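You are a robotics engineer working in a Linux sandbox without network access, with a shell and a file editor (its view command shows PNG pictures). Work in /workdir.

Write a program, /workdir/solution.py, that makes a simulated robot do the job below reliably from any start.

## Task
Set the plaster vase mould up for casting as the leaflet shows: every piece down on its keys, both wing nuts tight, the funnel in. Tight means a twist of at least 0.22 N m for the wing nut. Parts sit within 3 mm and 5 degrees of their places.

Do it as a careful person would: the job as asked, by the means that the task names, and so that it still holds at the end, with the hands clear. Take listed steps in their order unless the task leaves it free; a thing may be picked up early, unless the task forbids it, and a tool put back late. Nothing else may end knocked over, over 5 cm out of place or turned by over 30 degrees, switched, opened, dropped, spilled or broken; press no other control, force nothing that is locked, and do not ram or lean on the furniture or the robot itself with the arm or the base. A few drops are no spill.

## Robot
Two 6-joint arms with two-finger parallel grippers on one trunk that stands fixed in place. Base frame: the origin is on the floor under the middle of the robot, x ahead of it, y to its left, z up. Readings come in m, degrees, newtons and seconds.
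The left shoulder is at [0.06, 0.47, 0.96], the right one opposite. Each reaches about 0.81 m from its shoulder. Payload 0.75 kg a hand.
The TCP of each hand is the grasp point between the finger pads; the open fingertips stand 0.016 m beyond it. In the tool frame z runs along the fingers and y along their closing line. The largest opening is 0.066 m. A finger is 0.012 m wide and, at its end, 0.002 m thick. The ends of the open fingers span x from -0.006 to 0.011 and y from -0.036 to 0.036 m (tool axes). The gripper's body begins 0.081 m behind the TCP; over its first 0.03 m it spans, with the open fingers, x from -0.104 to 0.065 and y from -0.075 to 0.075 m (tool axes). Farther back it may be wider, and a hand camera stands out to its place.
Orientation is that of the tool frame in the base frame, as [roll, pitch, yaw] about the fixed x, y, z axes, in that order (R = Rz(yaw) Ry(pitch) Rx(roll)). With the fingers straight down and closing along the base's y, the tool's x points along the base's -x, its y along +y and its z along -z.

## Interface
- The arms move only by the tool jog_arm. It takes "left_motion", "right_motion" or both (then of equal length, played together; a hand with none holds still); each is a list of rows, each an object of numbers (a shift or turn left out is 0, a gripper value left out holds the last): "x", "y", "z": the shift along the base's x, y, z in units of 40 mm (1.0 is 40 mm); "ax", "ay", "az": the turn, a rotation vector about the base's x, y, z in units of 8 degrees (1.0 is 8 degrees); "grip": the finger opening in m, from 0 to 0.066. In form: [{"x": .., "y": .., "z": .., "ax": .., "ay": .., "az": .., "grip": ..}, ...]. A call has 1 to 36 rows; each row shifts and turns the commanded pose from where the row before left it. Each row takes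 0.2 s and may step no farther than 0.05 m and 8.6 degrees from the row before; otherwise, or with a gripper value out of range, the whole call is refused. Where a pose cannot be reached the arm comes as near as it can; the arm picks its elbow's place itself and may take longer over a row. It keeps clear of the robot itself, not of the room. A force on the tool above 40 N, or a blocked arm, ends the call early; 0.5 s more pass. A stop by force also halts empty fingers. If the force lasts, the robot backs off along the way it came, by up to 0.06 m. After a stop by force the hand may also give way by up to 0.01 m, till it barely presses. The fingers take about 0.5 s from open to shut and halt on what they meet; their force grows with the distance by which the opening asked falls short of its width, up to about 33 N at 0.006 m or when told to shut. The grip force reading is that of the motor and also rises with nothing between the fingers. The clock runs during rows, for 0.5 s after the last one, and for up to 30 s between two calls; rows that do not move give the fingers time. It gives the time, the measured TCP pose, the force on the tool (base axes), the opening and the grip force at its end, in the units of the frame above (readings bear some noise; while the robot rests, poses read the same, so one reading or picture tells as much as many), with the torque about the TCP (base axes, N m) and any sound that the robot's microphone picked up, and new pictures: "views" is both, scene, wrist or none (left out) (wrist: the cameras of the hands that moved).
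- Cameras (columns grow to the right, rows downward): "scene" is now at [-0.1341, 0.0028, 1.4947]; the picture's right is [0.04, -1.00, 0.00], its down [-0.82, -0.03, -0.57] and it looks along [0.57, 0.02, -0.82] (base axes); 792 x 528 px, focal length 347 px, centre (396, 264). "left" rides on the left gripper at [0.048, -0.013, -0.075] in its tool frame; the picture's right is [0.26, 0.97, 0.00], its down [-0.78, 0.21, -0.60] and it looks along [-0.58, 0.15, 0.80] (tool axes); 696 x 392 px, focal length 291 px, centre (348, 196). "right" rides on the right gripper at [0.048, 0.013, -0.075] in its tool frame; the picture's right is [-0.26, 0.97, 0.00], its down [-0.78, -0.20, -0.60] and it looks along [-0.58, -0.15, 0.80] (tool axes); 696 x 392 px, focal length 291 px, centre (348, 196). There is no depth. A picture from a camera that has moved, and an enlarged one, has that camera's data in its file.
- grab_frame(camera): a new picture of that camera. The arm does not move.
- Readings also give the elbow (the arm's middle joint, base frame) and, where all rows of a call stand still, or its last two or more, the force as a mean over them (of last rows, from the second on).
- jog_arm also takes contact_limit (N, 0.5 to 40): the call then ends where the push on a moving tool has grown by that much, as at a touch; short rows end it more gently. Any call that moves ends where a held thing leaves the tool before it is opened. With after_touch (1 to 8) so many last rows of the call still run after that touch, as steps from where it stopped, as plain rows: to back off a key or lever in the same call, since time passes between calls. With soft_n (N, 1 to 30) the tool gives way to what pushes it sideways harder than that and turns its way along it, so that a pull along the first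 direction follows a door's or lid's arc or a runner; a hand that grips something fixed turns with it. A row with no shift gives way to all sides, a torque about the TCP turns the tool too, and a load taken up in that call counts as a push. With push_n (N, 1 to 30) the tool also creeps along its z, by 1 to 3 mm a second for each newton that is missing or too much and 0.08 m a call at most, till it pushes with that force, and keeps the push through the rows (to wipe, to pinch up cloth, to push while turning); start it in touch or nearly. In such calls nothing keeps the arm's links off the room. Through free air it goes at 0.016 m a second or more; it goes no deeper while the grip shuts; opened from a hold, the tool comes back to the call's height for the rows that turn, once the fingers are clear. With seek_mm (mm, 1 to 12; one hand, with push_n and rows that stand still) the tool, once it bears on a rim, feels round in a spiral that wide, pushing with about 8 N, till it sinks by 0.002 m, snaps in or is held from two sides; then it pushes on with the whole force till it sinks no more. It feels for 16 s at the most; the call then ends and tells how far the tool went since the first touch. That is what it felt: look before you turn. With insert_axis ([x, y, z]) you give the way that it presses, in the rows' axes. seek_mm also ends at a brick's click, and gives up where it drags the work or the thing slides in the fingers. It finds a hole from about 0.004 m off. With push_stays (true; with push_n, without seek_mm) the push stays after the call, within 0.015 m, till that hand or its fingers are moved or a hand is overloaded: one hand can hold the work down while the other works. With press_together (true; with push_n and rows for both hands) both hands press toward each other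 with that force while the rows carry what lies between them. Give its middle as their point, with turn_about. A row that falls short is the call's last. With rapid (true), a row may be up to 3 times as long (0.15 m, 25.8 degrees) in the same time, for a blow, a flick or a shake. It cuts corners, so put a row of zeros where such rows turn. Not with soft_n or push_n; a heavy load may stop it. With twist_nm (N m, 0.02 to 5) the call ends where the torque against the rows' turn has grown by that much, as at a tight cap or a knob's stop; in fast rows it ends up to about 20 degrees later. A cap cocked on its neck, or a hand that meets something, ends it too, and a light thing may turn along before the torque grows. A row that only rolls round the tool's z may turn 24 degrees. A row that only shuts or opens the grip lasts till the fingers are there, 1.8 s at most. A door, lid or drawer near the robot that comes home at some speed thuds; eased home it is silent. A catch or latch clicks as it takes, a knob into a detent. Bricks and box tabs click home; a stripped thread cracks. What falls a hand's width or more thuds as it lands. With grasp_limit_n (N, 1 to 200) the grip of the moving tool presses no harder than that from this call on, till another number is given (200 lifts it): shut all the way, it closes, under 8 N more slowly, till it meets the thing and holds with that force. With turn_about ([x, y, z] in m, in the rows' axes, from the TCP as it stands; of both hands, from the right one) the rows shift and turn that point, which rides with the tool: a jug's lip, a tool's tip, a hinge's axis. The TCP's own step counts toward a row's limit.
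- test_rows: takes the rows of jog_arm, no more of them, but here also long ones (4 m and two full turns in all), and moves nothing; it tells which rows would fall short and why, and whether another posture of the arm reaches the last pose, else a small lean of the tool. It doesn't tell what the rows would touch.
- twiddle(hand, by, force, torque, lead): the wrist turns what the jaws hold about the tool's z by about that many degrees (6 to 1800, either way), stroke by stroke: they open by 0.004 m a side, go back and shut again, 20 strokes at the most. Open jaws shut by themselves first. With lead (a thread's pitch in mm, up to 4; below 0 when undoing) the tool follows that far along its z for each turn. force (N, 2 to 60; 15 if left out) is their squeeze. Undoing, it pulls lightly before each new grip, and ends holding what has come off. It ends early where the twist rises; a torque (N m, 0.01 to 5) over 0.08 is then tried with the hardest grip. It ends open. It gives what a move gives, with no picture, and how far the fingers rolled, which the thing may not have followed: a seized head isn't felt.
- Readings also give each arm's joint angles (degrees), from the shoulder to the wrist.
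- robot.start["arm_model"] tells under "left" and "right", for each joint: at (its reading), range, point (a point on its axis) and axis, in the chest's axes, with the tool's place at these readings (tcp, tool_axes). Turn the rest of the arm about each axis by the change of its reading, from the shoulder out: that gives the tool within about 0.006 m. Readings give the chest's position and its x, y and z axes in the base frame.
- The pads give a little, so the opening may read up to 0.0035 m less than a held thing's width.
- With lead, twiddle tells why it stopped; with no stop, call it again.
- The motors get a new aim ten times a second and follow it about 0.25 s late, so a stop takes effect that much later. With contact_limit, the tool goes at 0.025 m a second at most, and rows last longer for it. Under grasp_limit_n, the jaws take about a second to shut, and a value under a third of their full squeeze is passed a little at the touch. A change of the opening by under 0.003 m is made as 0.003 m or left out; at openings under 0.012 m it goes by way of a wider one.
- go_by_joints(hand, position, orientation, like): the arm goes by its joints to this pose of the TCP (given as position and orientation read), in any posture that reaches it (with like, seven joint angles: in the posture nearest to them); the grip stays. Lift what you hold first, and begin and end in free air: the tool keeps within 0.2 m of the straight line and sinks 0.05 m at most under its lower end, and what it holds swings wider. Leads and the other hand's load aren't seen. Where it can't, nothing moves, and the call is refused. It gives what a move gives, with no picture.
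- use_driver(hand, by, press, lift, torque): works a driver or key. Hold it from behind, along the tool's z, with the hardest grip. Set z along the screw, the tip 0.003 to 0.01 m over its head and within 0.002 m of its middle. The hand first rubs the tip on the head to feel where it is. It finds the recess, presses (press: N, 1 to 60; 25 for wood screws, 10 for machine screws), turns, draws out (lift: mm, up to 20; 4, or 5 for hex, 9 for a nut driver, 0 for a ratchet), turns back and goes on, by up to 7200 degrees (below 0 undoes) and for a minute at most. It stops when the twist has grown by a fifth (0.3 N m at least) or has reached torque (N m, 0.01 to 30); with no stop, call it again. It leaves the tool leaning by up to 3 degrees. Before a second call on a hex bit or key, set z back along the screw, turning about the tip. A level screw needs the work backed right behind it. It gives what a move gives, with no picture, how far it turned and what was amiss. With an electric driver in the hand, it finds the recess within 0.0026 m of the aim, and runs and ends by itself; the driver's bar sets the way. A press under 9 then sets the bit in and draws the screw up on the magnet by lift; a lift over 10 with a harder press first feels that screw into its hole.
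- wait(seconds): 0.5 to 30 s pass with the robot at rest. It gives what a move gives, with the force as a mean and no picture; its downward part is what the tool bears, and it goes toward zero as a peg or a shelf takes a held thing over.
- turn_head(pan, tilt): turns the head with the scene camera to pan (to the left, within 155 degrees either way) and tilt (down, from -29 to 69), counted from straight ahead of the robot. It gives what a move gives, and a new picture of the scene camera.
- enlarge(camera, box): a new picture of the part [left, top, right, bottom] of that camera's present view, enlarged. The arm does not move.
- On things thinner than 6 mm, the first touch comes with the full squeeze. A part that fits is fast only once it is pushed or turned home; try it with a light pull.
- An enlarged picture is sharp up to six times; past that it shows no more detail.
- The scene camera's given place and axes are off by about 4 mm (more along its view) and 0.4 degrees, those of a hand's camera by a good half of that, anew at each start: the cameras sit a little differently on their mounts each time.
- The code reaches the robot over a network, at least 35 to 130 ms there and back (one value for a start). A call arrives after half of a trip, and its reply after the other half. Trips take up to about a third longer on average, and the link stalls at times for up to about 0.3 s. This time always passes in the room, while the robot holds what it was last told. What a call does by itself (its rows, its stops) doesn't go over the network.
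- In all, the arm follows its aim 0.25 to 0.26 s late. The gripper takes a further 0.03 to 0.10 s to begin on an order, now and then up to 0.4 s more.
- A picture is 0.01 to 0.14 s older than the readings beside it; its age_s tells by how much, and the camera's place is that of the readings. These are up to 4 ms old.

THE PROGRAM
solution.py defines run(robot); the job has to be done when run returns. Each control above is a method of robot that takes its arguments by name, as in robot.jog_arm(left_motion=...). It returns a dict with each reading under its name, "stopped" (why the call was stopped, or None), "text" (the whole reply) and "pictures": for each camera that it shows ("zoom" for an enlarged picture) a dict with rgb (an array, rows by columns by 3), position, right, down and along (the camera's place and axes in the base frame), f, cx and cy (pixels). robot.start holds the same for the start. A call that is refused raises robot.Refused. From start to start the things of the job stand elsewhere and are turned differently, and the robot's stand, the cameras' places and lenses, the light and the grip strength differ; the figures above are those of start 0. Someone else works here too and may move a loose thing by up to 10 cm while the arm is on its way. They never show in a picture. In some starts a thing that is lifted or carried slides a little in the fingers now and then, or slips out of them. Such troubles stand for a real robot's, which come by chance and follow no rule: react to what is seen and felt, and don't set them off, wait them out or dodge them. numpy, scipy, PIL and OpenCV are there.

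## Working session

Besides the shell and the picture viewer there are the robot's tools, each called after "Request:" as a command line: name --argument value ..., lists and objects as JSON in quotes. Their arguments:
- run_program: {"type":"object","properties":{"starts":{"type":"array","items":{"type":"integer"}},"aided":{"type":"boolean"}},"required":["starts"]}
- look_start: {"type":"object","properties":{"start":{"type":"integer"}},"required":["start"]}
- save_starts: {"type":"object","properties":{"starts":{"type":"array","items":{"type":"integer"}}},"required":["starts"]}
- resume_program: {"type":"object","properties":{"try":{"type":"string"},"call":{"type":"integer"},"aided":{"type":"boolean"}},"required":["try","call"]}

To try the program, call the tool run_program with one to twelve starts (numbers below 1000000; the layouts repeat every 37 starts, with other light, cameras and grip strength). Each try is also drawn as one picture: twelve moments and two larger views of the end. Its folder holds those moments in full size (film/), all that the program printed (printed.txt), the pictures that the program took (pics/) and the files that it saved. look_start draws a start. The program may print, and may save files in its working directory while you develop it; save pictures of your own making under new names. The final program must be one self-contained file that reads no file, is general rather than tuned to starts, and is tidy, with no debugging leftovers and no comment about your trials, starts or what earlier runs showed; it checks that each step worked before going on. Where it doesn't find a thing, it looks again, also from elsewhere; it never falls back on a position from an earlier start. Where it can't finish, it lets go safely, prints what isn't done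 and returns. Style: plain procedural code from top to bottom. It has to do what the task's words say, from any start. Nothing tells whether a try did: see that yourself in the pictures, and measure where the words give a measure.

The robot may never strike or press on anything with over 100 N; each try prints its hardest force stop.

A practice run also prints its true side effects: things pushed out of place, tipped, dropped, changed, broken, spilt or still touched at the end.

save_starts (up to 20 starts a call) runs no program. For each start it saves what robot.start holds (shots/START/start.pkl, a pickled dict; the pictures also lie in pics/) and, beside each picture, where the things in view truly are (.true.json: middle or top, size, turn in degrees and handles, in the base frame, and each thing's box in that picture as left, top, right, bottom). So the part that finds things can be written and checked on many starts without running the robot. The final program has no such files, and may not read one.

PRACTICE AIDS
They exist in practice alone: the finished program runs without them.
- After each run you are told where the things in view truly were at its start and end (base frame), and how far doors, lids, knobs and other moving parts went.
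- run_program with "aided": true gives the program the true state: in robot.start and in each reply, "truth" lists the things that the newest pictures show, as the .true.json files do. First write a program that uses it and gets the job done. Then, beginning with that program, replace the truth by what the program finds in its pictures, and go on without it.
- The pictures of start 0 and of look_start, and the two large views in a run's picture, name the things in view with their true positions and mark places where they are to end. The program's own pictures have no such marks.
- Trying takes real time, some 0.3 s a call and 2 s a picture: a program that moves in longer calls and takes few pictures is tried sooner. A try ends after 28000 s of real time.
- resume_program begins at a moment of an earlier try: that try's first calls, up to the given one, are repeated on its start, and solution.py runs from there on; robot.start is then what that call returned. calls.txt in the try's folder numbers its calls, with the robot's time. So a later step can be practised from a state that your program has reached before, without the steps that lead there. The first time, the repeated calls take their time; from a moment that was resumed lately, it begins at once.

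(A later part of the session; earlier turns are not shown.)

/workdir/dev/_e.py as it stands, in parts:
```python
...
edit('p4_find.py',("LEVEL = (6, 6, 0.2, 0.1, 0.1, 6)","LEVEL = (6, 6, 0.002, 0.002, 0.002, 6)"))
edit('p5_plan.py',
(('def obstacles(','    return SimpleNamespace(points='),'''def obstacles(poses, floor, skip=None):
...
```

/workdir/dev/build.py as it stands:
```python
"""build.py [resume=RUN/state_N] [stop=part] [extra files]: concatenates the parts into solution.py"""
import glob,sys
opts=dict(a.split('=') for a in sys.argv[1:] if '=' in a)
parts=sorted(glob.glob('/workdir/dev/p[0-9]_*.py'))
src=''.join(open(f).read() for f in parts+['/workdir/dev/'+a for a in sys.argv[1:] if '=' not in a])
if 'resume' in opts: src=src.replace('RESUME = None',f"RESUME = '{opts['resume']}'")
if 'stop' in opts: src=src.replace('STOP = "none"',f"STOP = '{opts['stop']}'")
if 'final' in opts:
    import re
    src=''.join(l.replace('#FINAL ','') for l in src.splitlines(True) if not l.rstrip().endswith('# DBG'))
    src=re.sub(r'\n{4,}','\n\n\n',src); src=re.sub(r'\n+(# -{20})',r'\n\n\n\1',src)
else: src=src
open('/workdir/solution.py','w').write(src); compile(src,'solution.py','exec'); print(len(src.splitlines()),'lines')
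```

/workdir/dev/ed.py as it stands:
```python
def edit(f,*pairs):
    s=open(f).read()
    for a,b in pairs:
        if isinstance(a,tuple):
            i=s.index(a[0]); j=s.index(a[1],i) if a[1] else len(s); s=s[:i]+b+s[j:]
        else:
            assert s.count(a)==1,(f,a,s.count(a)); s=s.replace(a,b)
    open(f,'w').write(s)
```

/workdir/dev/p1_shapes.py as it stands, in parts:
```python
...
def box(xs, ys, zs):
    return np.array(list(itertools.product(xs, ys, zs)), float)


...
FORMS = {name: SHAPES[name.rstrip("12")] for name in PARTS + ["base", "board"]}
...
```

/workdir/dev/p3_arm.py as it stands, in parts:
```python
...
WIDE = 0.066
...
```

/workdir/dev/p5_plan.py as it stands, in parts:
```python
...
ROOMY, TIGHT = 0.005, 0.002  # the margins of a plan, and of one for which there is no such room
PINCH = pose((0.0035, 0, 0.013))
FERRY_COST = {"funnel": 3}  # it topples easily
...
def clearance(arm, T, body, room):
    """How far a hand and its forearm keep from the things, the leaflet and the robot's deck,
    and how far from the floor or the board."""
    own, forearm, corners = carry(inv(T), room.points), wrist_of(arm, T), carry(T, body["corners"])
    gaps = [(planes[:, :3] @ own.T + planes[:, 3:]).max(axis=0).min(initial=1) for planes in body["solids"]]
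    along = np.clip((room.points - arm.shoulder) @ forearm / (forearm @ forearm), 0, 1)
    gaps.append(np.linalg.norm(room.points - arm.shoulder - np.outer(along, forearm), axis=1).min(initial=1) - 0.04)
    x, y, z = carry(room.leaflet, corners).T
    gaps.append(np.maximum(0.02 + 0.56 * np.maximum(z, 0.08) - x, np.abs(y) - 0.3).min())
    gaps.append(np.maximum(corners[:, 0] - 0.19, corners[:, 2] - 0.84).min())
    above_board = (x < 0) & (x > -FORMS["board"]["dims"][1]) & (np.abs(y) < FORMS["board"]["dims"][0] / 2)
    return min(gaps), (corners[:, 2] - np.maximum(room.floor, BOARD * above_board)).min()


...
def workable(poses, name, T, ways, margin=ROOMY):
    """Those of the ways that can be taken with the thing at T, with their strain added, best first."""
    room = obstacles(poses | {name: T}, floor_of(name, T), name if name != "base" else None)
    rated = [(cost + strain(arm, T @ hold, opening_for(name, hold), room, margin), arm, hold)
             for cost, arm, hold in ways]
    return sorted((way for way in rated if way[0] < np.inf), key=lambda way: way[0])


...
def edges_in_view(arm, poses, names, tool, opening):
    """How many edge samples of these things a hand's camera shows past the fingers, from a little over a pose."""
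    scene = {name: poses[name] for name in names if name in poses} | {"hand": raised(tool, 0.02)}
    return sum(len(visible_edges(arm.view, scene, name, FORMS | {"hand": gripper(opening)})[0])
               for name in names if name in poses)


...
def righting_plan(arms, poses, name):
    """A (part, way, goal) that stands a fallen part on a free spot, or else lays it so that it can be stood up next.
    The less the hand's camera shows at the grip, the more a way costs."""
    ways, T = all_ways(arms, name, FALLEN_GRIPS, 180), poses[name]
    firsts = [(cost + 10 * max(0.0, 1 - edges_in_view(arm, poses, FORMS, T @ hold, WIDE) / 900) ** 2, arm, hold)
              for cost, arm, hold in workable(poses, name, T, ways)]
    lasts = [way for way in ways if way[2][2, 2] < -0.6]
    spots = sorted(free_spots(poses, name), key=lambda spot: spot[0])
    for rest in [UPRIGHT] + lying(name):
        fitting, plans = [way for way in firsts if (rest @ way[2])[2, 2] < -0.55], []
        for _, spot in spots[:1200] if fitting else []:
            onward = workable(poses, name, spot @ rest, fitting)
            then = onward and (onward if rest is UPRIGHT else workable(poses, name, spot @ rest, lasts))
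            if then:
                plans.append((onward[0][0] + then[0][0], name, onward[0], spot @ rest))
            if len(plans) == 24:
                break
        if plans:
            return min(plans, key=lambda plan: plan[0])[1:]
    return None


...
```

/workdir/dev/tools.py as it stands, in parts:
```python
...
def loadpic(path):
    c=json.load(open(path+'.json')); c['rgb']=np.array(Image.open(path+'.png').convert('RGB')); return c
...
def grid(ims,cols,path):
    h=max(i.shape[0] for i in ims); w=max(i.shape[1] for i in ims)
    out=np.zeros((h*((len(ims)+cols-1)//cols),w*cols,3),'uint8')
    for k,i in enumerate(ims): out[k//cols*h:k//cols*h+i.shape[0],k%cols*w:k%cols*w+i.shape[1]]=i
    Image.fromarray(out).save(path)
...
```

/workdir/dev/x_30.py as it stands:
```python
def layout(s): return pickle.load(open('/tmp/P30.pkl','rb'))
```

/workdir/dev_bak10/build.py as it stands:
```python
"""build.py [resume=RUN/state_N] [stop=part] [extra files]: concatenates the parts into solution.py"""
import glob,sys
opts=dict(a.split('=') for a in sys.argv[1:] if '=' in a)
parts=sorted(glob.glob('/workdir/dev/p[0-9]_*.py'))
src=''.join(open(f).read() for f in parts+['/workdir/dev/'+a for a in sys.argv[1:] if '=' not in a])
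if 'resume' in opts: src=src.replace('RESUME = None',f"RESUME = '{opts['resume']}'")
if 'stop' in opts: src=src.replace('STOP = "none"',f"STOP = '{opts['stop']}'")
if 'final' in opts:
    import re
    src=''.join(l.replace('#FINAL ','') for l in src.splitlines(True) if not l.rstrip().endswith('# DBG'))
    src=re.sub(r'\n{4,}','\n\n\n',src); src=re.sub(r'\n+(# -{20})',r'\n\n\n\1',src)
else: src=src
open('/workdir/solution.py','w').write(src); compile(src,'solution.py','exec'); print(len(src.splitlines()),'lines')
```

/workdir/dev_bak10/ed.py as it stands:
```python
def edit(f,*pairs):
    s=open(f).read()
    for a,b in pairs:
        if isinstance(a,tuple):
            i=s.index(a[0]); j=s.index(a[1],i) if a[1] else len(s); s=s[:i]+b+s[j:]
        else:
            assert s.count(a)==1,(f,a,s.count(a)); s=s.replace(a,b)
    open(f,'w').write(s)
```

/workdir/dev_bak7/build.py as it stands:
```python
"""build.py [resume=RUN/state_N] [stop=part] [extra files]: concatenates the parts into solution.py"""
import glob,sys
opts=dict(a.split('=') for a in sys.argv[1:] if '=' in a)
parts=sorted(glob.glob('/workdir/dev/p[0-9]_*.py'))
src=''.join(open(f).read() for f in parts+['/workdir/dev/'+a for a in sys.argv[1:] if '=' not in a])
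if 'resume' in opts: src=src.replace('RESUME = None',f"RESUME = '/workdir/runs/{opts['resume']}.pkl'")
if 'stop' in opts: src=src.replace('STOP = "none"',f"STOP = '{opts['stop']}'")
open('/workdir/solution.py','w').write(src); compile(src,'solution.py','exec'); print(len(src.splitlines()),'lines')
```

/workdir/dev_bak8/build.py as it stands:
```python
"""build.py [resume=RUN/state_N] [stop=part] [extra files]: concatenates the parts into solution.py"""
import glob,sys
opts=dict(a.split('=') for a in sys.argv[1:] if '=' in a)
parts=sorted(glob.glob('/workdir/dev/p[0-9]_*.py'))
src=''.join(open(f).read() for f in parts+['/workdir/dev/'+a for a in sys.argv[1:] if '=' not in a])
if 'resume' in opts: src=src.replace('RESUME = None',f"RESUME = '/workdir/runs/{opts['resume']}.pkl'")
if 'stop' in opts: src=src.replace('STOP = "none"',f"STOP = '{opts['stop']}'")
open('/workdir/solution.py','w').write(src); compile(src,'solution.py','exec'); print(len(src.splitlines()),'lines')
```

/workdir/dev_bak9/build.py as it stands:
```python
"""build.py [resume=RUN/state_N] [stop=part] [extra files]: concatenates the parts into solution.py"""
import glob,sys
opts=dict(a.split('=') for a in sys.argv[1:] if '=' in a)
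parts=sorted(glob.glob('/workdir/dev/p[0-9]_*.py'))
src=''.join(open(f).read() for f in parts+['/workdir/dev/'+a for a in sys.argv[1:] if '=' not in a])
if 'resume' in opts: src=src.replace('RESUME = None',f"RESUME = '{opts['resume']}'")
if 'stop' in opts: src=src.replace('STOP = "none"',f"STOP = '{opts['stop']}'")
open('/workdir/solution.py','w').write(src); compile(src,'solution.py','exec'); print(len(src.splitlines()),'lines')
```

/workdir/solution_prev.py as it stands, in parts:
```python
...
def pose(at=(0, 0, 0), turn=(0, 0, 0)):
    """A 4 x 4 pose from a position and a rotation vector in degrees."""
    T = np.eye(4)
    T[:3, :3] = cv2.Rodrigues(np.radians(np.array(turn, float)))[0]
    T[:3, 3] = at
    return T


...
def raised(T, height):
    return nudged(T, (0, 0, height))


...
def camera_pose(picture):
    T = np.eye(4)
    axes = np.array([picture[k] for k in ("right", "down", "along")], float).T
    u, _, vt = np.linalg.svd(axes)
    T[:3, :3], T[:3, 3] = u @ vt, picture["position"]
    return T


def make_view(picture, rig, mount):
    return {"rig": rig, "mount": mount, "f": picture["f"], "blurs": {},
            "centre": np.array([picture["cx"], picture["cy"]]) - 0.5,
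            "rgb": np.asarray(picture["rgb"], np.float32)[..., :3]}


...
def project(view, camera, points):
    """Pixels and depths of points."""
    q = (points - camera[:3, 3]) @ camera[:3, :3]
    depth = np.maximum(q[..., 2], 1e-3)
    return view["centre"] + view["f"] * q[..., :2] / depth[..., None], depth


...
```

```bash
cd /workdir/dev; python3 - <<'E'
from ed import edit
edit('p5_plan.py',('''    firsts = [(cost + 10 * max(0.0, 1 - edges_in_view(arm, poses, FORMS, T @ hold, WIDE) / 900) ** 2, arm, hold)
              for cost, arm, hold in workable(poses, name, T, ways)]
    lasts = [way for way in ways if way[2][2, 2] < -0.6]
''','''    firsts, lasts = [], [way for way in ways if way[2][2, 2] < -0.6]
    for cost, arm, hold in workable(poses, name, T, ways):
        shown = edges_in_view(arm, poses, FORMS, raised(T @ hold, 0.03), WIDE)
        firsts.append((cost + 40 * max(0.0, 1 - shown / 1000) ** 2, arm, hold))
'''))
E
(python3 /tmp/r30.py 034_start104 11.25 > /tmp/a.txt 2>&1 &  python3 /tmp/r30.py 034_start141 -11.25 > /tmp/b.txt 2>&1; wait); grep -A2 -- '->' /tmp/a.txt /tmp/b.txt | cut -c1-200; cat t_mock.py | head -70
```

```text
/tmp/a.txt:[ 0.258 -0.205  0.764] tilt 128 yaw -106 roll -0 -> [ 0.539 -0.31   0.769] tilt 90 yaw -1 roll 0 56.6 right 
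/tmp/a.txt-   lean 2 dir [-0.03  0.01] x [ 0.96 -0.28 -0.03] roll -0 pinch 0.7551 
/tmp/a.txt-   lean 40 dir [-0.01 -0.64] x [ 0.01  0.77 -0.64] roll 0 pinch 0.7689 [  55.   21.  126.    3.   34. -112.] [ 30.  58.  58. -34.  87. 129.]
--
/tmp/a.txt:[ 0.539 -0.31   0.769] tilt 90 yaw -1 roll 11 -> [ 0.519 -0.34   0.76 ] tilt 0 yaw -136 roll -0 7.7 right 
/tmp/a.txt-   lean 40 dir [0.01 0.64] x [-0.   -0.77 -0.64] roll -0 pinch 0.7677 
/tmp/a.txt-   lean 50 dir [-0.42  0.64] x [-0.35  0.54  0.77] roll 0 pinch 0.7759 [   1.   45.   87.   49.   58. -119.] [-1. 60. 60. 39. 93. 46.]
--
/tmp/b.txt:[ 0.255 -0.191  0.764] tilt 128 yaw -105 roll 0 -> [ 0.537 -0.292  0.769] tilt 90 yaw 0 roll 0 58.1 right 
/tmp/b.txt-   lean 2 dir [-0.03  0.01] x [ 0.96 -0.26 -0.03] roll 0 pinch 0.7551 
/tmp/b.txt-   lean 40 dir [ 0.   -0.64] x [-0.    0.77 -0.64] roll 0 pinch 0.7688 [  56.   22.  123.    3.   35. -110.] [ 32.  60.  54. -33.  89. 129.]
--
/tmp/b.txt:[ 0.537 -0.292  0.769] tilt 90 yaw 0 roll -11 -> [ 0.537 -0.322  0.76 ] tilt 0 yaw 135 roll 0 7.6 right 
/tmp/b.txt-   lean 40 dir [-0.    0.64] x [-0.   -0.77 -0.64] roll 0 pinch 0.7676 
/tmp/b.txt-   lean 50 dir [0.43 0.64] x [0.36 0.53 0.77] roll -0 pinch 0.7758 [   3.   45.   86.   49.   58. -117.] [  2.  37. 111.  94.  39.  43.]
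"""t_mock.py N..: runs the whole program on an ideal arm with stubbed sight, to catch exceptions, limits and collisions"""
__name__='x'; exec(open('/workdir/dev/t_plan.py').read())
import tempfile; os.chdir(tempfile.mkdtemp())
PLAY=PLAY*0
class Refused(Exception): pass
class Mock:
    Refused=Refused
    def __init__(self,s):
        self.start=pickle.load(open(f'/workdir/shots/{s%12}/start.pkl','rb')); self.r={k:v for k,v in self.start.items() if k!='pictures'}
        self.arms={h:new_arm(self.start,h) for h in('left','right')}; self.cmd={h:read_pose(self.start,h) for h in self.arms}
        self.q={h:np.array(self.start[h+'_joint angles'])[JOINTS] for h in self.arms}; self.t=0; self.bad=[]; self.twist=0
    def put(self,h):
        a=self.arms[h]; q=self.q[h]=solve_joints(a,self.cmd[h],self.q[h],False); T=forward(a,q)[0]
        if size(gap(T,self.cmd[h])[0])>.002 or np.any(q<a.limits[:,0]) or np.any(q>a.limits[:,1]): self.bad.append((STEP[0],h,q.round().tolist()))
        q=q-SAG; T=forward(a,q)[0]; job=JOB[0]
        self.n=getattr(self,'n',0)+1
        if job and 'base' in job.poses and self.n%4==0:
            arm=job.arms[h=='right']; c=min(clearance(arm,nudged(T,*arm.error),gripper(arm.width),obstacles({k:v for k,v in job.poses.items()},BOARD-.012,arm.held or TARGET[0] if TARGET[0]!='base' else None)))
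            if c<0 and TARGET[0]!='base': self.bad.append((STEP[0],h,'hit',round(c*1000)))
        self.r[h+'_position']=T[:3,3].tolist(); self.r[h+'_orientation']=Rotation.from_matrix(T[:3,:3]).as_euler('xyz',degrees=True).tolist(); self.r[h+'_joint angles']=np.insert(q,2,0).tolist()
    def jog_arm(self,views=None,left_motion=None,right_motion=None,**o):
        for h,rows in(('left',left_motion),('right',right_motion)):
            for row in rows or []:
                d=np.array([row[k] for k in 'xyz'])*.04; t=np.array([row['a'+k] for k in 'xyz'])*8
                assert size(d)<=.05 and size(t)<=8.6 and len(rows)<=36
                self.cmd[h]=nudged(self.cmd[h],d,t); self.put(h)
                if 'grip' in row: assert 0<=row['grip']<=.066; self.r[h+'_width']=row['grip'] or WIDTH[0]
            self.t+=.2*len(rows or [])
            self.r[h+'_moment']=[0,0,.5 if STIFF[0] else .04]
        self.t+=.5; return self.r|{'stopped':None,'text':'','time_s':round(self.t)}
    def go_by_joints(self,hand,position,orientation):
        self.cmd[hand]=read_pose({'a_position':position,'a_orientation':orientation},'a'); self.put(hand); return self.r|{'stopped':None,'text':'','time_s':round(self.t)}
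JOB=[None]; WIDTH=[0]; TARGET=[None]; STIFF=[0]; STEP=['']
def find_board(job): job.poses.update(LAY); JOB[0]=job; return True
def survey(job): TARGET[0]=None; return []
def find_mount(job,arm): arm.mount=arm.told_mount
def checkpoint(job,tag): STEP[0]=tag[:12]
def sight_thing(job,arm,name,again): return True
def sight_load(job,arm,anchors,again): return True
_reach=reach_for
def reach_for(job,arm,name,hold,hover): WIDTH[0]=.007 if name=='base' else width_at(name,hold); TARGET[0]=name; return _reach(job,arm,name,hold,hover)
_work=work_nut
def work_nut(job,name): WIDTH[0]=.018; TARGET[0]=name; STIFF[0]=name in job.done; return _work(job,name)
if os.environ.get("X"): exec(open("/workdir/dev/"+os.environ["X"]).read())
def lower_to(job,arm,T,anchors): glide(job,arm,T@arm.hold,.004); return 0.
_put=put_on
def put_on(job,arm,seat):
    if arm.held=='nut1': job.poses['top']=nudged(job.poses['top'],(.0015,0,0))
    return _put(job,arm,seat)
STOP0=STOP
for s in map(int,sys.argv[1:]):
    STOP=STOP0; LAY=layout(s); JOB[0]=None; m=Mock(s); DBG.clear(); t0=time.time(); print('==',s); run(m)
    print(round(time.time()-t0),'s',[d[:75] if not d.startswith('TOPPLE ') else d[:12] for d in DBG if d[0] not in ' C' and (os.environ.get('X') or not d.startswith(('SEAT','FERRY')))]); seen={}
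    for b in m.bad: seen.setdefault(b[:2]+(b[2]=='hit',),[]).append(b[2:])
    for k,v in seen.items(): print('  BAD',k,len(v),min(v,key=lambda x:x[-1]) if k[2] else v[len(v)//2])
```

```bash
cd /workdir/dev; cat > /tmp/deck.py <<'E'
exec(open('/workdir/dev/tools.py').read())
import os
d='/workdir/runs/034_start104/pics/'
print(sorted((os.path.basename(p) for p in glob.glob(d+'*.png')),key=lambda p:int(p.split('_')[0]))[19:32])
ims=[]
for name in ('007_scene','074_right' ):
    if not os.path.exists(d+name+'.png'): name=[os.path.basename(p)[:-4] for p in sorted(glob.glob(d+'07*_right.png'))][0]
    pic=loadpic(d+name); v=make_view(pic,'x',np.eye(4)); C=camera_pose(pic); print(name,C[:3,3])
    im=(255*(pic['rgb']/255.)**.55).astype('uint8').copy()
    for z,col in ((.84,(255,0,0)),(.80,(0,255,0))):
        for p in project(v,C,box([.19],np.linspace(-.4,.4,80),[z]))[0]: cv2.circle(im,tuple(p.astype(int).tolist()),1,col,-1)
    ims.append(im)
grid(ims,2,'/tmp/a.png')
E
python3 /tmp/deck.py
```

```text
['063_zoom.png', '064_zoom.png', '065_zoom.png', '071_right.png', '074_right.png', '087_zoom.png', '088_zoom.png', '089_zoom.png', '092_left.png', '094_left.png', '097_left.png', '099_left.png', '104_right.png']
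007_scene [-0.1312 -0.      1.4985]
074_right [ 0.2781 -0.2198  0.8692]
```

View /tmp/a.png

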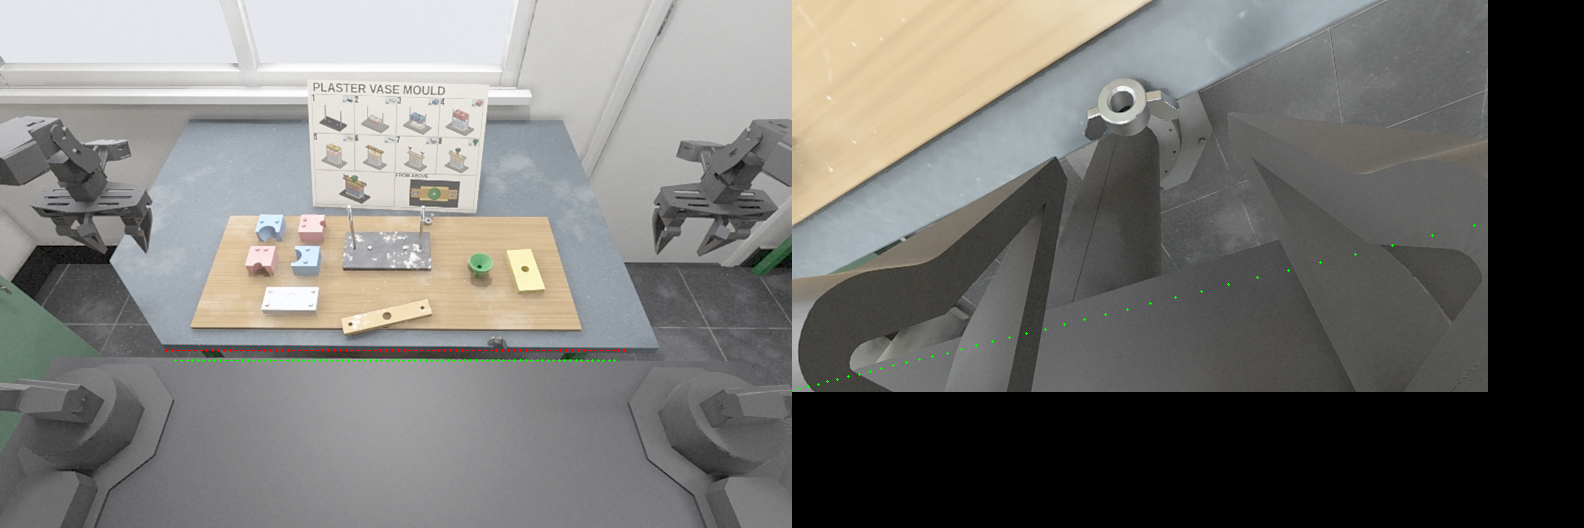

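```bash
cd /workdir/dev; python3 - <<'E'
from ed import edit
edit('p5_plan.py',('''    gaps.append(np.maximum(corners[:, 0] - 0.19, corners[:, 2] - 0.84).min())
''','''    gaps.append((corners @ DECK[:, :3].T + DECK[:, 3]).max(axis=1).min())
'''),('''PINCH = pose(''','''DECK = np.array([(1, 0, 0, -0.19), (0, 0, 1, -0.84), (0.9, 0, 0.42, -0.507)])  # planes round the robot's own deck
PINCH = pose('''))
E
(python3 /tmp/r30.py 034_start104 11.25 > /tmp/a.txt 2>&1 &  python3 /tmp/r30.py 034_start141 -11.25 > /tmp/b.txt 2>&1; wait); grep -A2 -- '->' /tmp/a.txt /tmp/b.txt | cut -c1-200; (X=x_30.py python3 t_mock.py 30 > /tmp/a.txt 2>&1 & python3 t_mock.py 3 > /tmp/b.txt 2>&1; wait); cat /tmp/a.txt /tmp/b.txt | cut -c1-600
```

```text
/tmp/a.txt:[ 0.258 -0.205  0.764] tilt 128 yaw -106 roll -0 -> [ 0.526 -0.347  0.769] tilt 90 yaw -136 roll -0 43.5 right 
/tmp/a.txt-   lean 2 dir [-0.03  0.01] x [-0.96  0.28  0.03] roll 0 pinch 0.7551 
/tmp/a.txt-   lean 40 dir [-0.45  0.46] x [-0.54  0.55  0.64] roll 0 pinch 0.7689 [ 53.  21. 125.   3.  34.  67.] [ 3. 59. 58. 29. 92. 42.]
--
/tmp/a.txt:[ 0.526 -0.347  0.769] tilt 90 yaw -136 roll 11 -> [ 0.559 -0.34   0.76 ] tilt 0 yaw 134 roll 0 22.7 right 
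/tmp/a.txt-   lean 40 dir [ 0.45 -0.46] x [-0.54  0.55 -0.64] roll -0 pinch 0.7677 
/tmp/a.txt-   lean 50 dir [0.64 0.42] x [0.54 0.35 0.77] roll -0 pinch 0.7759 [ 33.  38. 101. -57.  48. 120.] [  6.  35. 117. 129.  27.  29.]
--
/tmp/b.txt:[ 0.255 -0.191  0.764] tilt 128 yaw -105 roll 0 -> [ 0.537 -0.312  0.769] tilt 90 yaw 0 roll 0 44.7 right 
/tmp/b.txt-   lean 2 dir [-0.03  0.01] x [-0.96  0.26  0.03] roll -0 pinch 0.7551 
/tmp/b.txt-   lean 40 dir [ 0.   -0.64] x [ 0.   -0.77  0.64] roll -0 pinch 0.7688 [ 55.  22. 123.   3.  35.  68.] [ 31.  59.  58. -34.  87. -50.]
--
/tmp/b.txt:[ 0.537 -0.312  0.769] tilt 90 yaw 0 roll -11 -> [ 0.557 -0.322  0.76 ] tilt 0 yaw 135 roll 0 7.7 right 
/tmp/b.txt-   lean 40 dir [-0.    0.64] x [-0.   -0.77 -0.64] roll 0 pinch 0.7676 
/tmp/b.txt-   lean 50 dir [0.43 0.64] x [0.36 0.53 0.77] roll -0 pinch 0.7758 [   1.   45.   87.   48.   59. -119.] [  2.  39. 106.  90.  39.  48.]
== 30
nut2 is tight, with a twist of 0.46 N m.
nut1 is tight, with a twist of 0.46 N m.
The mould is set up.
setbacks 0 rounds 20 t 1021
66 s ['FERRY nut1 right 7.9 [ 0.54 -0.24] [-0. -0.  1.]  31', 'FERRY nut2 right 43.5 [ 0.526 -0.347] [-0.  1.  0.]  73', 'SLIDE [0.43 0.02] 89 (array([0.43, 0.02]), 89) 114', 'SEAT foot left 3.3 169', 'SEAT blue1 left 0.4 214', 'SEAT blue2 left 0.7 256', 'SEAT pink1 left 0.9 302', 'SEAT pink2 left 0.7 348', 'SEAT top right 1.0 390', 'SEAT bar left 0.3 430', 'SEAT nut1 right 6.3 471', 'SEAT nut2 right 6.1 659', 'LINE UP left 2.0 [-3.  0.  0.] 856', 'LINE UP left 2.0 [-3.5  0.   0. ] 882', 'LINE UP left 2.0 [-4.  0.  0.] 909', 'SEAT funnel right 1.0 982']
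== 3
nut2 is tight, with a twist of 0.46 N m.
nut1 is tight, with a twist of 0.46 N m.
The mould is set up.
setbacks 0 rounds 21 t 1079
74 s ['SLIDE [0.39 0.02] 45 (array([0.39, 0.02]), 45) 155', 'LINE UP left 1.9 [-3.1  0.6  0. ] 903', 'LINE UP left 1.9 [-3.4  0.9  0. ] 931', 'LINE UP left 1.9 [-3.8  1.3  0. ] 959']
```

```bash
cd /workdir/dev; python3 build.py; rm -rf ../dev_bak11; cp -r ../dev ../dev_bak11
```

```text
2212 lines
```

Request:
run_program --starts '[104,141,178]' --aided true

```text
start 104: the program ran to its end; ended at 1970 s after 1065 calls; force stops 0; side effects: none; picture: runs/035_start104/film.png
truly, at the start (base frame, m): mould clamp base middle [0.48, 0.03, 0.834], turned -90.0 degrees; white mould foot middle [0.34, 0.23, 0.772], turned -90.0 degrees; blue mould half middle [0.44, 0.21, 0.781], turned -90.0 degrees; blue mould half middle [0.54, 0.31, 0.781], turned 0.0 degrees; pink mould half middle [0.54, 0.21, 0.781], turned 90.0 degrees; pink mould half middle [0.44, 0.31, 0.781], turned 0.0 degrees; yellow mould top middle [0.422, -0.277, 0.768], turned -175.0 degrees; wooden clamp bar middle [0.302, 0.027, 0.766], turned 105.0 degrees; green slip funnel middle [0.413, -0.172, 0.786], turned -74.0 degrees; wing nut middle [0.575, -0.069, 0.77], turned 138.0 degrees; wing nut middle [0.252, -0.196, 0.757], turned -103.0 degrees; mould ware board middle [0.44, 0.03, 0.763], turned -90.0 degrees
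truly, at the end (base frame, m): mould clamp base middle [0.424, 0.031, 0.834], turned -89.0 degrees; white mould foot middle [0.424, 0.03, 0.786], turned -89.0 degrees; blue mould half middle [0.425, 0.002, 0.813], turned -89.0 degrees; blue mould half middle [0.424, 0.059, 0.813], turned 91.0 degrees; pink mould half middle [0.425, 0.003, 0.849], turned -89.0 degrees; pink mould half middle [0.424, 0.059, 0.849], turned 91.0 degrees; yellow mould top middle [0.424, 0.031, 0.872], turned -89.0 degrees; wooden clamp bar middle [0.424, 0.031, 0.886], turned 91.0 degrees; green slip funnel middle [0.424, 0.031, 0.894], turned -140.0 degrees; wing nut middle [0.423, 0.107, 0.902], turned 56.0 degrees; wing nut middle [0.425, -0.045, 0.902], turned -124.0 degrees
A step toward seating foot has not worked; looking again.
nut2 is tight, with a twist of 0.35 N m.
nut1 is tight, with a twist of 0.34 N m.
A step toward seating funnel has not worked; looking again.
A step toward seating funnel has not worked; looking again.
The funnel jams; slackening nut1 to line the holes up afresh.
The funnel jams; slackening nut2 to line the holes up afresh.
nut2 is tight, with a twist of 0.36 N m.
nut1 is tight, with a twist of 0.33 N m.
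The mould is set up.
setbacks 3 rounds 27 t 1969.0

start 141: the program ran to its end; ended at 1624 s after 988 calls; force stops 0; side effects: none; picture: runs/035_start141/film.png
truly, at the start (base frame, m): mould clamp base middle [0.48, 0.03, 0.834], turned -90.0 degrees; white mould foot middle [0.34, 0.23, 0.772], turned -90.0 degrees; blue mould half middle [0.44, 0.21, 0.781], turned -90.0 degrees; blue mould half middle [0.54, 0.31, 0.781], turned 0.0 degrees; pink mould half middle [0.54, 0.21, 0.781], turned 90.0 degrees; pink mould half middle [0.44, 0.31, 0.781], turned 0.0 degrees; yellow mould top middle [0.422, -0.277, 0.768], turned -175.0 degrees; wooden clamp bar middle [0.302, 0.027, 0.766], turned 105.0 degrees; green slip funnel middle [0.413, -0.172, 0.786], turned -74.0 degrees; wing nut middle [0.575, -0.069, 0.77], turned 138.0 degrees; wing nut middle [0.252, -0.196, 0.757], turned -103.0 degrees; mould ware board middle [0.44, 0.03, 0.763], turned -90.0 degrees; mould leaflet middle [0.725, 0.011, 0.883], turned -93.0 degrees
truly, at the end (base frame, m): mould clamp base middle [0.429, 0.017, 0.834], turned -89.0 degrees; white mould foot middle [0.43, 0.017, 0.786], turned -89.0 degrees; blue mould half middle [0.43, -0.011, 0.813], turned -89.0 degrees; blue mould half middle [0.429, 0.045, 0.813], turned 91.0 degrees; pink mould half middle [0.43, -0.012, 0.849], turned -89.0 degrees; pink mould half middle [0.429, 0.044, 0.849], turned 91.0 degrees; yellow mould top middle [0.429, 0.016, 0.872], turned -89.0 degrees; wooden clamp bar middle [0.43, 0.016, 0.886], turned 91.0 degrees; green slip funnel middle [0.43, 0.016, 0.894], turned -99.0 degrees; wing nut middle [0.428, 0.093, 0.902], turned 134.0 degrees; wing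 nut middle [0.43, -0.059, 0.902], turned 163.0 degrees
nut2 is tight, with a twist of 0.34 N m.
nut1 is tight, with a twist of 0.32 N m.
The mould is set up.
setbacks 0 rounds 19 t 1623.2

start 178: the program ran to its end; ended at 2214 s after 814 calls; force stops 1, the hardest at 55 N; side effects: none; picture: runs/035_start178/film.png
truly, at the start (base frame, m): mould clamp base middle [0.48, 0.03, 0.834], turned -90.0 degrees; white mould foot middle [0.34, 0.23, 0.772], turned -90.0 degrees; blue mould half middle [0.44, 0.21, 0.781], turned -90.0 degrees; blue mould half middle [0.54, 0.31, 0.781], turned 0.0 degrees; pink mould half middle [0.54, 0.21, 0.781], turned 90.0 degrees; pink mould half middle [0.44, 0.31, 0.781], turned 0.0 degrees; yellow mould top middle [0.422, -0.277, 0.768], turned -175.0 degrees; wooden clamp bar middle [0.302, 0.027, 0.766], turned 105.0 degrees; green slip funnel middle [0.413, -0.172, 0.786], turned -74.0 degrees; wing nut middle [0.575, -0.069, 0.77], turned 138.0 degrees; wing nut middle [0.252, -0.196, 0.757], turned -103.0 degrees; mould ware board middle [0.44, 0.03, 0.763], turned -90.0 degrees; mould leaflet middle [0.725, 0.011, 0.883], turned -93.0 degrees
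truly, at the end (base frame, m): mould clamp base middle [0.434, 0.014, 0.834], turned -91.0 degrees; white mould foot middle [0.435, 0.014, 0.786], turned -91.0 degrees; blue mould half middle [0.435, -0.014, 0.813], turned -91.0 degrees; blue mould half middle [0.434, 0.042, 0.813], turned 89.0 degrees; pink mould half middle [0.435, -0.014, 0.849], turned -91.0 degrees; pink mould half middle [0.435, 0.043, 0.849], turned 89.0 degrees; yellow mould top middle [0.435, 0.015, 0.872], turned -91.0 degrees; wooden clamp bar middle [0.435, 0.015, 0.886], turned 89.0 degrees; green slip funnel middle [0.413, -0.172, 0.786], turned -74.0 degrees; wing nut middle [0.435, 0.09, 0.903], turned 122.0 degrees; wing nut middle [0.497, -0.331, 0.768], turned 50.0 degrees
A step toward seating nut2 has not worked; looking again.
A step toward seating nut2 has not worked; looking again.
A step toward seating nut2 has not worked; looking again.
A step toward seating nut2 has not worked; looking again.
A step toward seating nut2 has not worked; looking again.
A step toward seating nut2 has not worked; looking again.
A step toward seating nut2 has not worked; looking again.
A step toward seating nut2 has not worked; looking again.
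A step toward seating nut2 has not worked; looking again.
A step toward seating nut2 has not worked; looking again.
A step toward seating nut2 has not worked; looking again.
A step toward seating nut2 has not worked; looking again.
A step toward seating nut2 has not worked; looking again.
A step toward seating nut2 has not worked; looking again.
Not done: nut2, nut1, funnel.
setbacks 14 rounds 28 t 2179.9
```

```bash
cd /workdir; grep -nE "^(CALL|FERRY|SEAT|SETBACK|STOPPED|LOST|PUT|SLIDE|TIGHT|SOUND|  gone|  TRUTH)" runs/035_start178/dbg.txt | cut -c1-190
```

```text
47:CALL 40 ['foot'] missing [] 148.0
48:  TRUTH nut [0.252, -0.196, 0.757] [0.743, 0.772] -103.0 belief off [320. 134.  17.]
49:SLIDE [0.43 0.02] 90 (array([0.43, 0.02]), 90) 148.0
70:  gone nut2 0.7
76:CALL 70 ['foot'] missing [] 240.5
77:  TRUTH nut [0.252, -0.196, 0.757] [0.743, 0.772] -103.0 belief off [ 2.  5. 21.]
78:FERRY nut1 right 3.7 [ 0.516 -0.183] [-0. -0.  1.]  240.5
102:CALL 99 ['foot'] missing [] 307.6
103:  TRUTH nut [0.252, -0.196, 0.757] [0.743, 0.772] -103.0 belief off [ 2.  5. 21.]
104:FERRY nut2 right 43.8 [ 0.523 -0.33 ] [-0.  1.  0.]  307.6
113:STOPPED 334.1 stopped in row 1 (right hand): the force on the tool passed its limit at 55 N (the readings are from after the stop); the commanded pose is now the measured one []
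129:CALL 128 ['foot'] missing [] 363.2
130:  TRUTH nut [0.517, -0.329, 0.769] [0.756, 0.782] -136.0 belief off [ 3. -2. 13.]
131:SEAT foot left 3.3 363.2
163:CALL 163 ['blue1'] missing [] 427.9
164:  TRUTH nut [0.517, -0.329, 0.769] [0.756, 0.782] -136.0 belief off [ 3. -2. 13.]
165:SEAT blue1 left 0.7 427.9
195:CALL 196 ['blue2'] missing [] 483.5
196:  TRUTH nut [0.517, -0.329, 0.769] [0.756, 0.782] -136.0 belief off [ 3. -2. 13.]
197:SEAT blue2 left 0.7 483.5
236:CALL 236 ['blue2'] missing [] 548.8
237:  TRUTH nut [0.517, -0.329, 0.769] [0.756, 0.782] -136.0 belief off [ 3. -2. 13.]
238:SEAT blue2 left 2.1 548.8
277:CALL 279 ['pink1'] missing [] 616.1
278:  TRUTH nut [0.517, -0.329, 0.769] [0.756, 0.782] -136.0 belief off [ 3. -2. 13.]
279:SEAT pink1 left 1.1 616.1
310:CALL 313 ['pink2'] missing [] 676.5
311:  TRUTH nut [0.517, -0.329, 0.769] [0.756, 0.782] -136.0 belief off [ 3. -2. 13.]
312:SEAT pink2 left 0.7 676.5
344:CALL 345 ['top'] missing [] 728.2
345:  TRUTH nut [0.517, -0.33, 0.769] [0.756, 0.782] -136.0 belief off [ 3. -1. 13.]
346:SEAT top right 1.2 728.2
380:CALL 381 ['bar'] missing [] 787.7
381:  TRUTH nut [0.517, -0.329, 0.769] [0.756, 0.782] -136.0 belief off [ 3. -2. 13.]
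382:SEAT bar left 0.3 787.7
415:CALL 414 ['nut1'] missing [] 841.8
416:  TRUTH nut [0.517, -0.33, 0.769] [0.756, 0.782] -136.0 belief off [ 3. -1. 13.]
417:SEAT nut1 right 8.5 841.8
448:CALL 450 ['nut1'] missing [] 912.2
449:  TRUTH nut [0.517, -0.329, 0.769] [0.756, 0.782] -136.0 belief off [ 3. -2. 13.]
530:CALL 543 ['nut2'] missing [] 1103.0
531:  TRUTH nut [0.517, -0.329, 0.769] [0.756, 0.782] -136.0 belief off [ 4. -1. 13.]
532:FERRY nut2 right 21.6 [ 0.489 -0.316] [-0.2  1.  -0. ]  1103.0
558:  gone nut2 0.56
582:CALL 589 ['nut2'] missing [] 1257.3
583:  TRUTH nut [0.497, -0.331, 0.768] [0.754, 0.781] 50.0 belief off [-7. 10.  6.]
584:SEAT nut2 right 0.1 1257.3
588:SETBACK 1 nut2 1268.0
621:CALL 619 ['nut2'] missing ['nut2'] 1383.5
622:  TRUTH nut [0.497, -0.331, 0.768] [0.754, 0.781] 50.0 belief off [-65. 428. 139.]
623:SETBACK 2 nut2 1383.5
650:CALL 639 ['nut2'] missing [] 1476.3
651:  TRUTH nut [0.497, -0.331, 0.768] [0.754, 0.781] 50.0 belief off [-65. 428. 139.]
652:SETBACK 3 nut2 1476.3
653:  gone nut2 0.7
686:CALL 663 ['nut2'] missing ['nut2'] 1591.7
687:  TRUTH nut [0.497, -0.331, 0.768] [0.754, 0.781] 50.0 belief off [-65. 428. 139.]
688:SETBACK 4 nut2 1591.7
712:CALL 681 ['nut2'] missing [] 1666.0
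713:  TRUTH nut [0.497, -0.331, 0.768] [0.754, 0.781] 50.0 belief off [-7. 10.  6.]
714:SEAT nut2 right 0.3 1666.0
718:SETBACK 5 nut2 1676.2
751:CALL 710 ['nut2'] missing ['nut2'] 1795.4
752:  TRUTH nut [0.497, -0.331, 0.768] [0.754, 0.781] 50.0 belief off [-65. 428. 139.]
753:SETBACK 6 nut2 1795.4
780:CALL 730 ['nut2'] missing [] 1883.3
781:  TRUTH nut [0.497, -0.331, 0.768] [0.754, 0.781] 50.0 belief off [-65. 428. 138.]
782:SETBACK 7 nut2 1883.3
783:  gone nut2 0.58
816:CALL 754 ['nut2'] missing ['nut2'] 2002.9
817:  TRUTH nut [0.497, -0.331, 0.768] [0.754, 0.781] 50.0 belief off [-65. 428. 138.]
818:SETBACK 8 nut2 2002.9
845:CALL 774 ['nut2'] missing [] 2088.4
846:  TRUTH nut [0.497, -0.331, 0.768] [0.754, 0.781] 50.0 belief off [-65. 428. 138.]
847:SETBACK 9 nut2 2088.4
848:  gone nut2 0.69
875:CALL 794 ['nut2'] missing [] 2179.9
876:  TRUTH nut [0.497, -0.331, 0.768] [0.754, 0.781] 50.0 belief off [-65. 428. 138.]
877:SETBACK 10 nut2 2179.9
878:  gone nut2 0.51
887:CALL 798 ['nut2'] missing [] 2179.9
888:  TRUTH nut [0.497, -0.331, 0.768] [0.754, 0.781] 50.0 belief off [-34. 166.  20.]
889:SETBACK 11 nut2 2179.9
893:CALL 802 ['nut2'] missing [] 2179.9
894:  TRUTH nut [0.497, -0.331, 0.768] [0.754, 0.781] 50.0 belief off [-34. 166.  20.]
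895:SETBACK 12 nut2 2179.9
899:CALL 806 ['nut2'] missing [] 2179.9
900:  TRUTH nut [0.497, -0.331, 0.768] [0.754, 0.781] 50.0 belief off [-34. 166.  20.]
901:SETBACK 13 nut2 2179.9
905:CALL 810 ['nut2'] missing [] 2179.9
906:  TRUTH nut [0.497, -0.331, 0.768] [0.754, 0.781] 50.0 belief off [-34. 166.  20.]
907:SETBACK 14 nut2 2179.9
911:CALL 814 ['nut2'] missing [] 2179.9
912:  TRUTH nut [0.497, -0.331, 0.768] [0.754, 0.781] 50.0 belief off [-34. 166.  20.]
```

```bash
cd /workdir; for s in 104 141; do echo == $s; grep -nE "^(FERRY|SEAT|SETBACK|STOPPED|LOST|PUT|SLIDE|TIGHT|SOUND|LINE|REDO|  gone|  TRUTH)" runs/035_start$s/dbg.txt | cut -c1-150; done
```

```text
== 104
45:  TRUTH nut [0.252, -0.196, 0.757] [0.743, 0.772] -103.0 belief off [325. 117.  17.]
46:SLIDE [0.43 0.02] 89 (array([0.43, 0.02]), 89) 134.2
66:  gone nut2 0.61
73:  TRUTH nut [0.252, -0.196, 0.757] [0.743, 0.772] -103.0 belief off [ 6. -9. 21.]
74:FERRY nut1 right 3.3 [ 0.539 -0.26 ] [ 0. -0.  1.]  224.4
104:  TRUTH nut [0.252, -0.196, 0.757] [0.743, 0.772] -103.0 belief off [ 6. -9. 21.]
105:FERRY nut2 right 43.7 [ 0.327 -0.245] [-0.  1.  0.]  293.0
131:  TRUTH nut [0.32, -0.229, 0.769] [0.756, 0.782] -134.0 belief off [  6. -15.  13.]
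132:FERRY nut2 right 8.2 [ 0.319 -0.338] [-0. -0.  1.]  349.3
157:SEAT foot left 3.3 403.6
161:SETBACK 1 foot 419.7
164:SEAT foot left 3.4 430.6
196:SEAT blue1 left 0.8 497.1
233:SEAT blue2 left 0.7 556.9
272:SEAT pink1 left 1.1 620.7
303:SEAT pink2 left 0.7 680.7
339:SEAT top right 1.6 737.9
370:SEAT bar left 0.3 792.0
404:SEAT nut1 right 6.2 845.7
524:  gone base 0.44
530:SEAT nut2 right 0.3 1106.8
708:SEAT funnel right 1.0 1516.1
712:SETBACK 2 funnel 1526.6
720:SEAT funnel right 1.0 1535.4
759:  TRUTH funnel [0.428, 0.032, 0.903] [0.876, 0.93] -77.0 belief off [ 7. -9. -5.]
760:SEAT funnel left 0.3 1595.3
791:SETBACK 3 funnel 1636.1
792:PUT BACK funnel 0 [0.323 0.142] 1636.1
812:REDO [ 1.8 -0. ] 1670.6
833:REDO [ 1.8 -0. ] 1709.1
854:LINE UP left 2.4 [-3.4  0.1  0. ] 1750.5
928:SEAT funnel left 0.3 1908.7
== 141
22:  TRUTH nut [0.252, -0.196, 0.757] [0.743, 0.772] -103.0 belief off [ 3.  5. 21.]
23:FERRY nut1 right 8.0 [ 0.537 -0.242] [ 0. -0.  1.]  67.4
54:  TRUTH nut [0.252, -0.196, 0.757] [0.743, 0.772] -103.0 belief off [ 3.  5. 21.]
55:FERRY nut2 right 44.7 [ 0.537 -0.312] [ 0.  1. -0.]  150.5
83:  TRUTH nut [0.541, -0.329, 0.769] [0.756, 0.782] -1.0 belief off [-2. 18. 13.]
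84:FERRY nut2 right 7.6 [ 0.317 -0.322] [-0. -0.  1.]  213.7
109:SLIDE [0.43 0.02] 90 (array([0.43, 0.02]), 90) 268.8
130:SEAT foot left 3.3 331.9
159:SEAT blue1 left 0.4 388.5
189:SEAT blue2 left 0.7 440.1
226:SEAT pink1 left 0.9 498.6
256:SEAT pink2 left 0.7 554.1
290:SEAT top right 1.6 606.6
338:SEAT bar left 0.3 671.0
404:SEAT nut1 right 6.3 744.4
480:SEAT nut2 right 0.2 901.8
636:LINE UP left 1.3 [-2.2 -0.3  0. ] 1191.6
773:SEAT funnel right 1.0 1567.2
```

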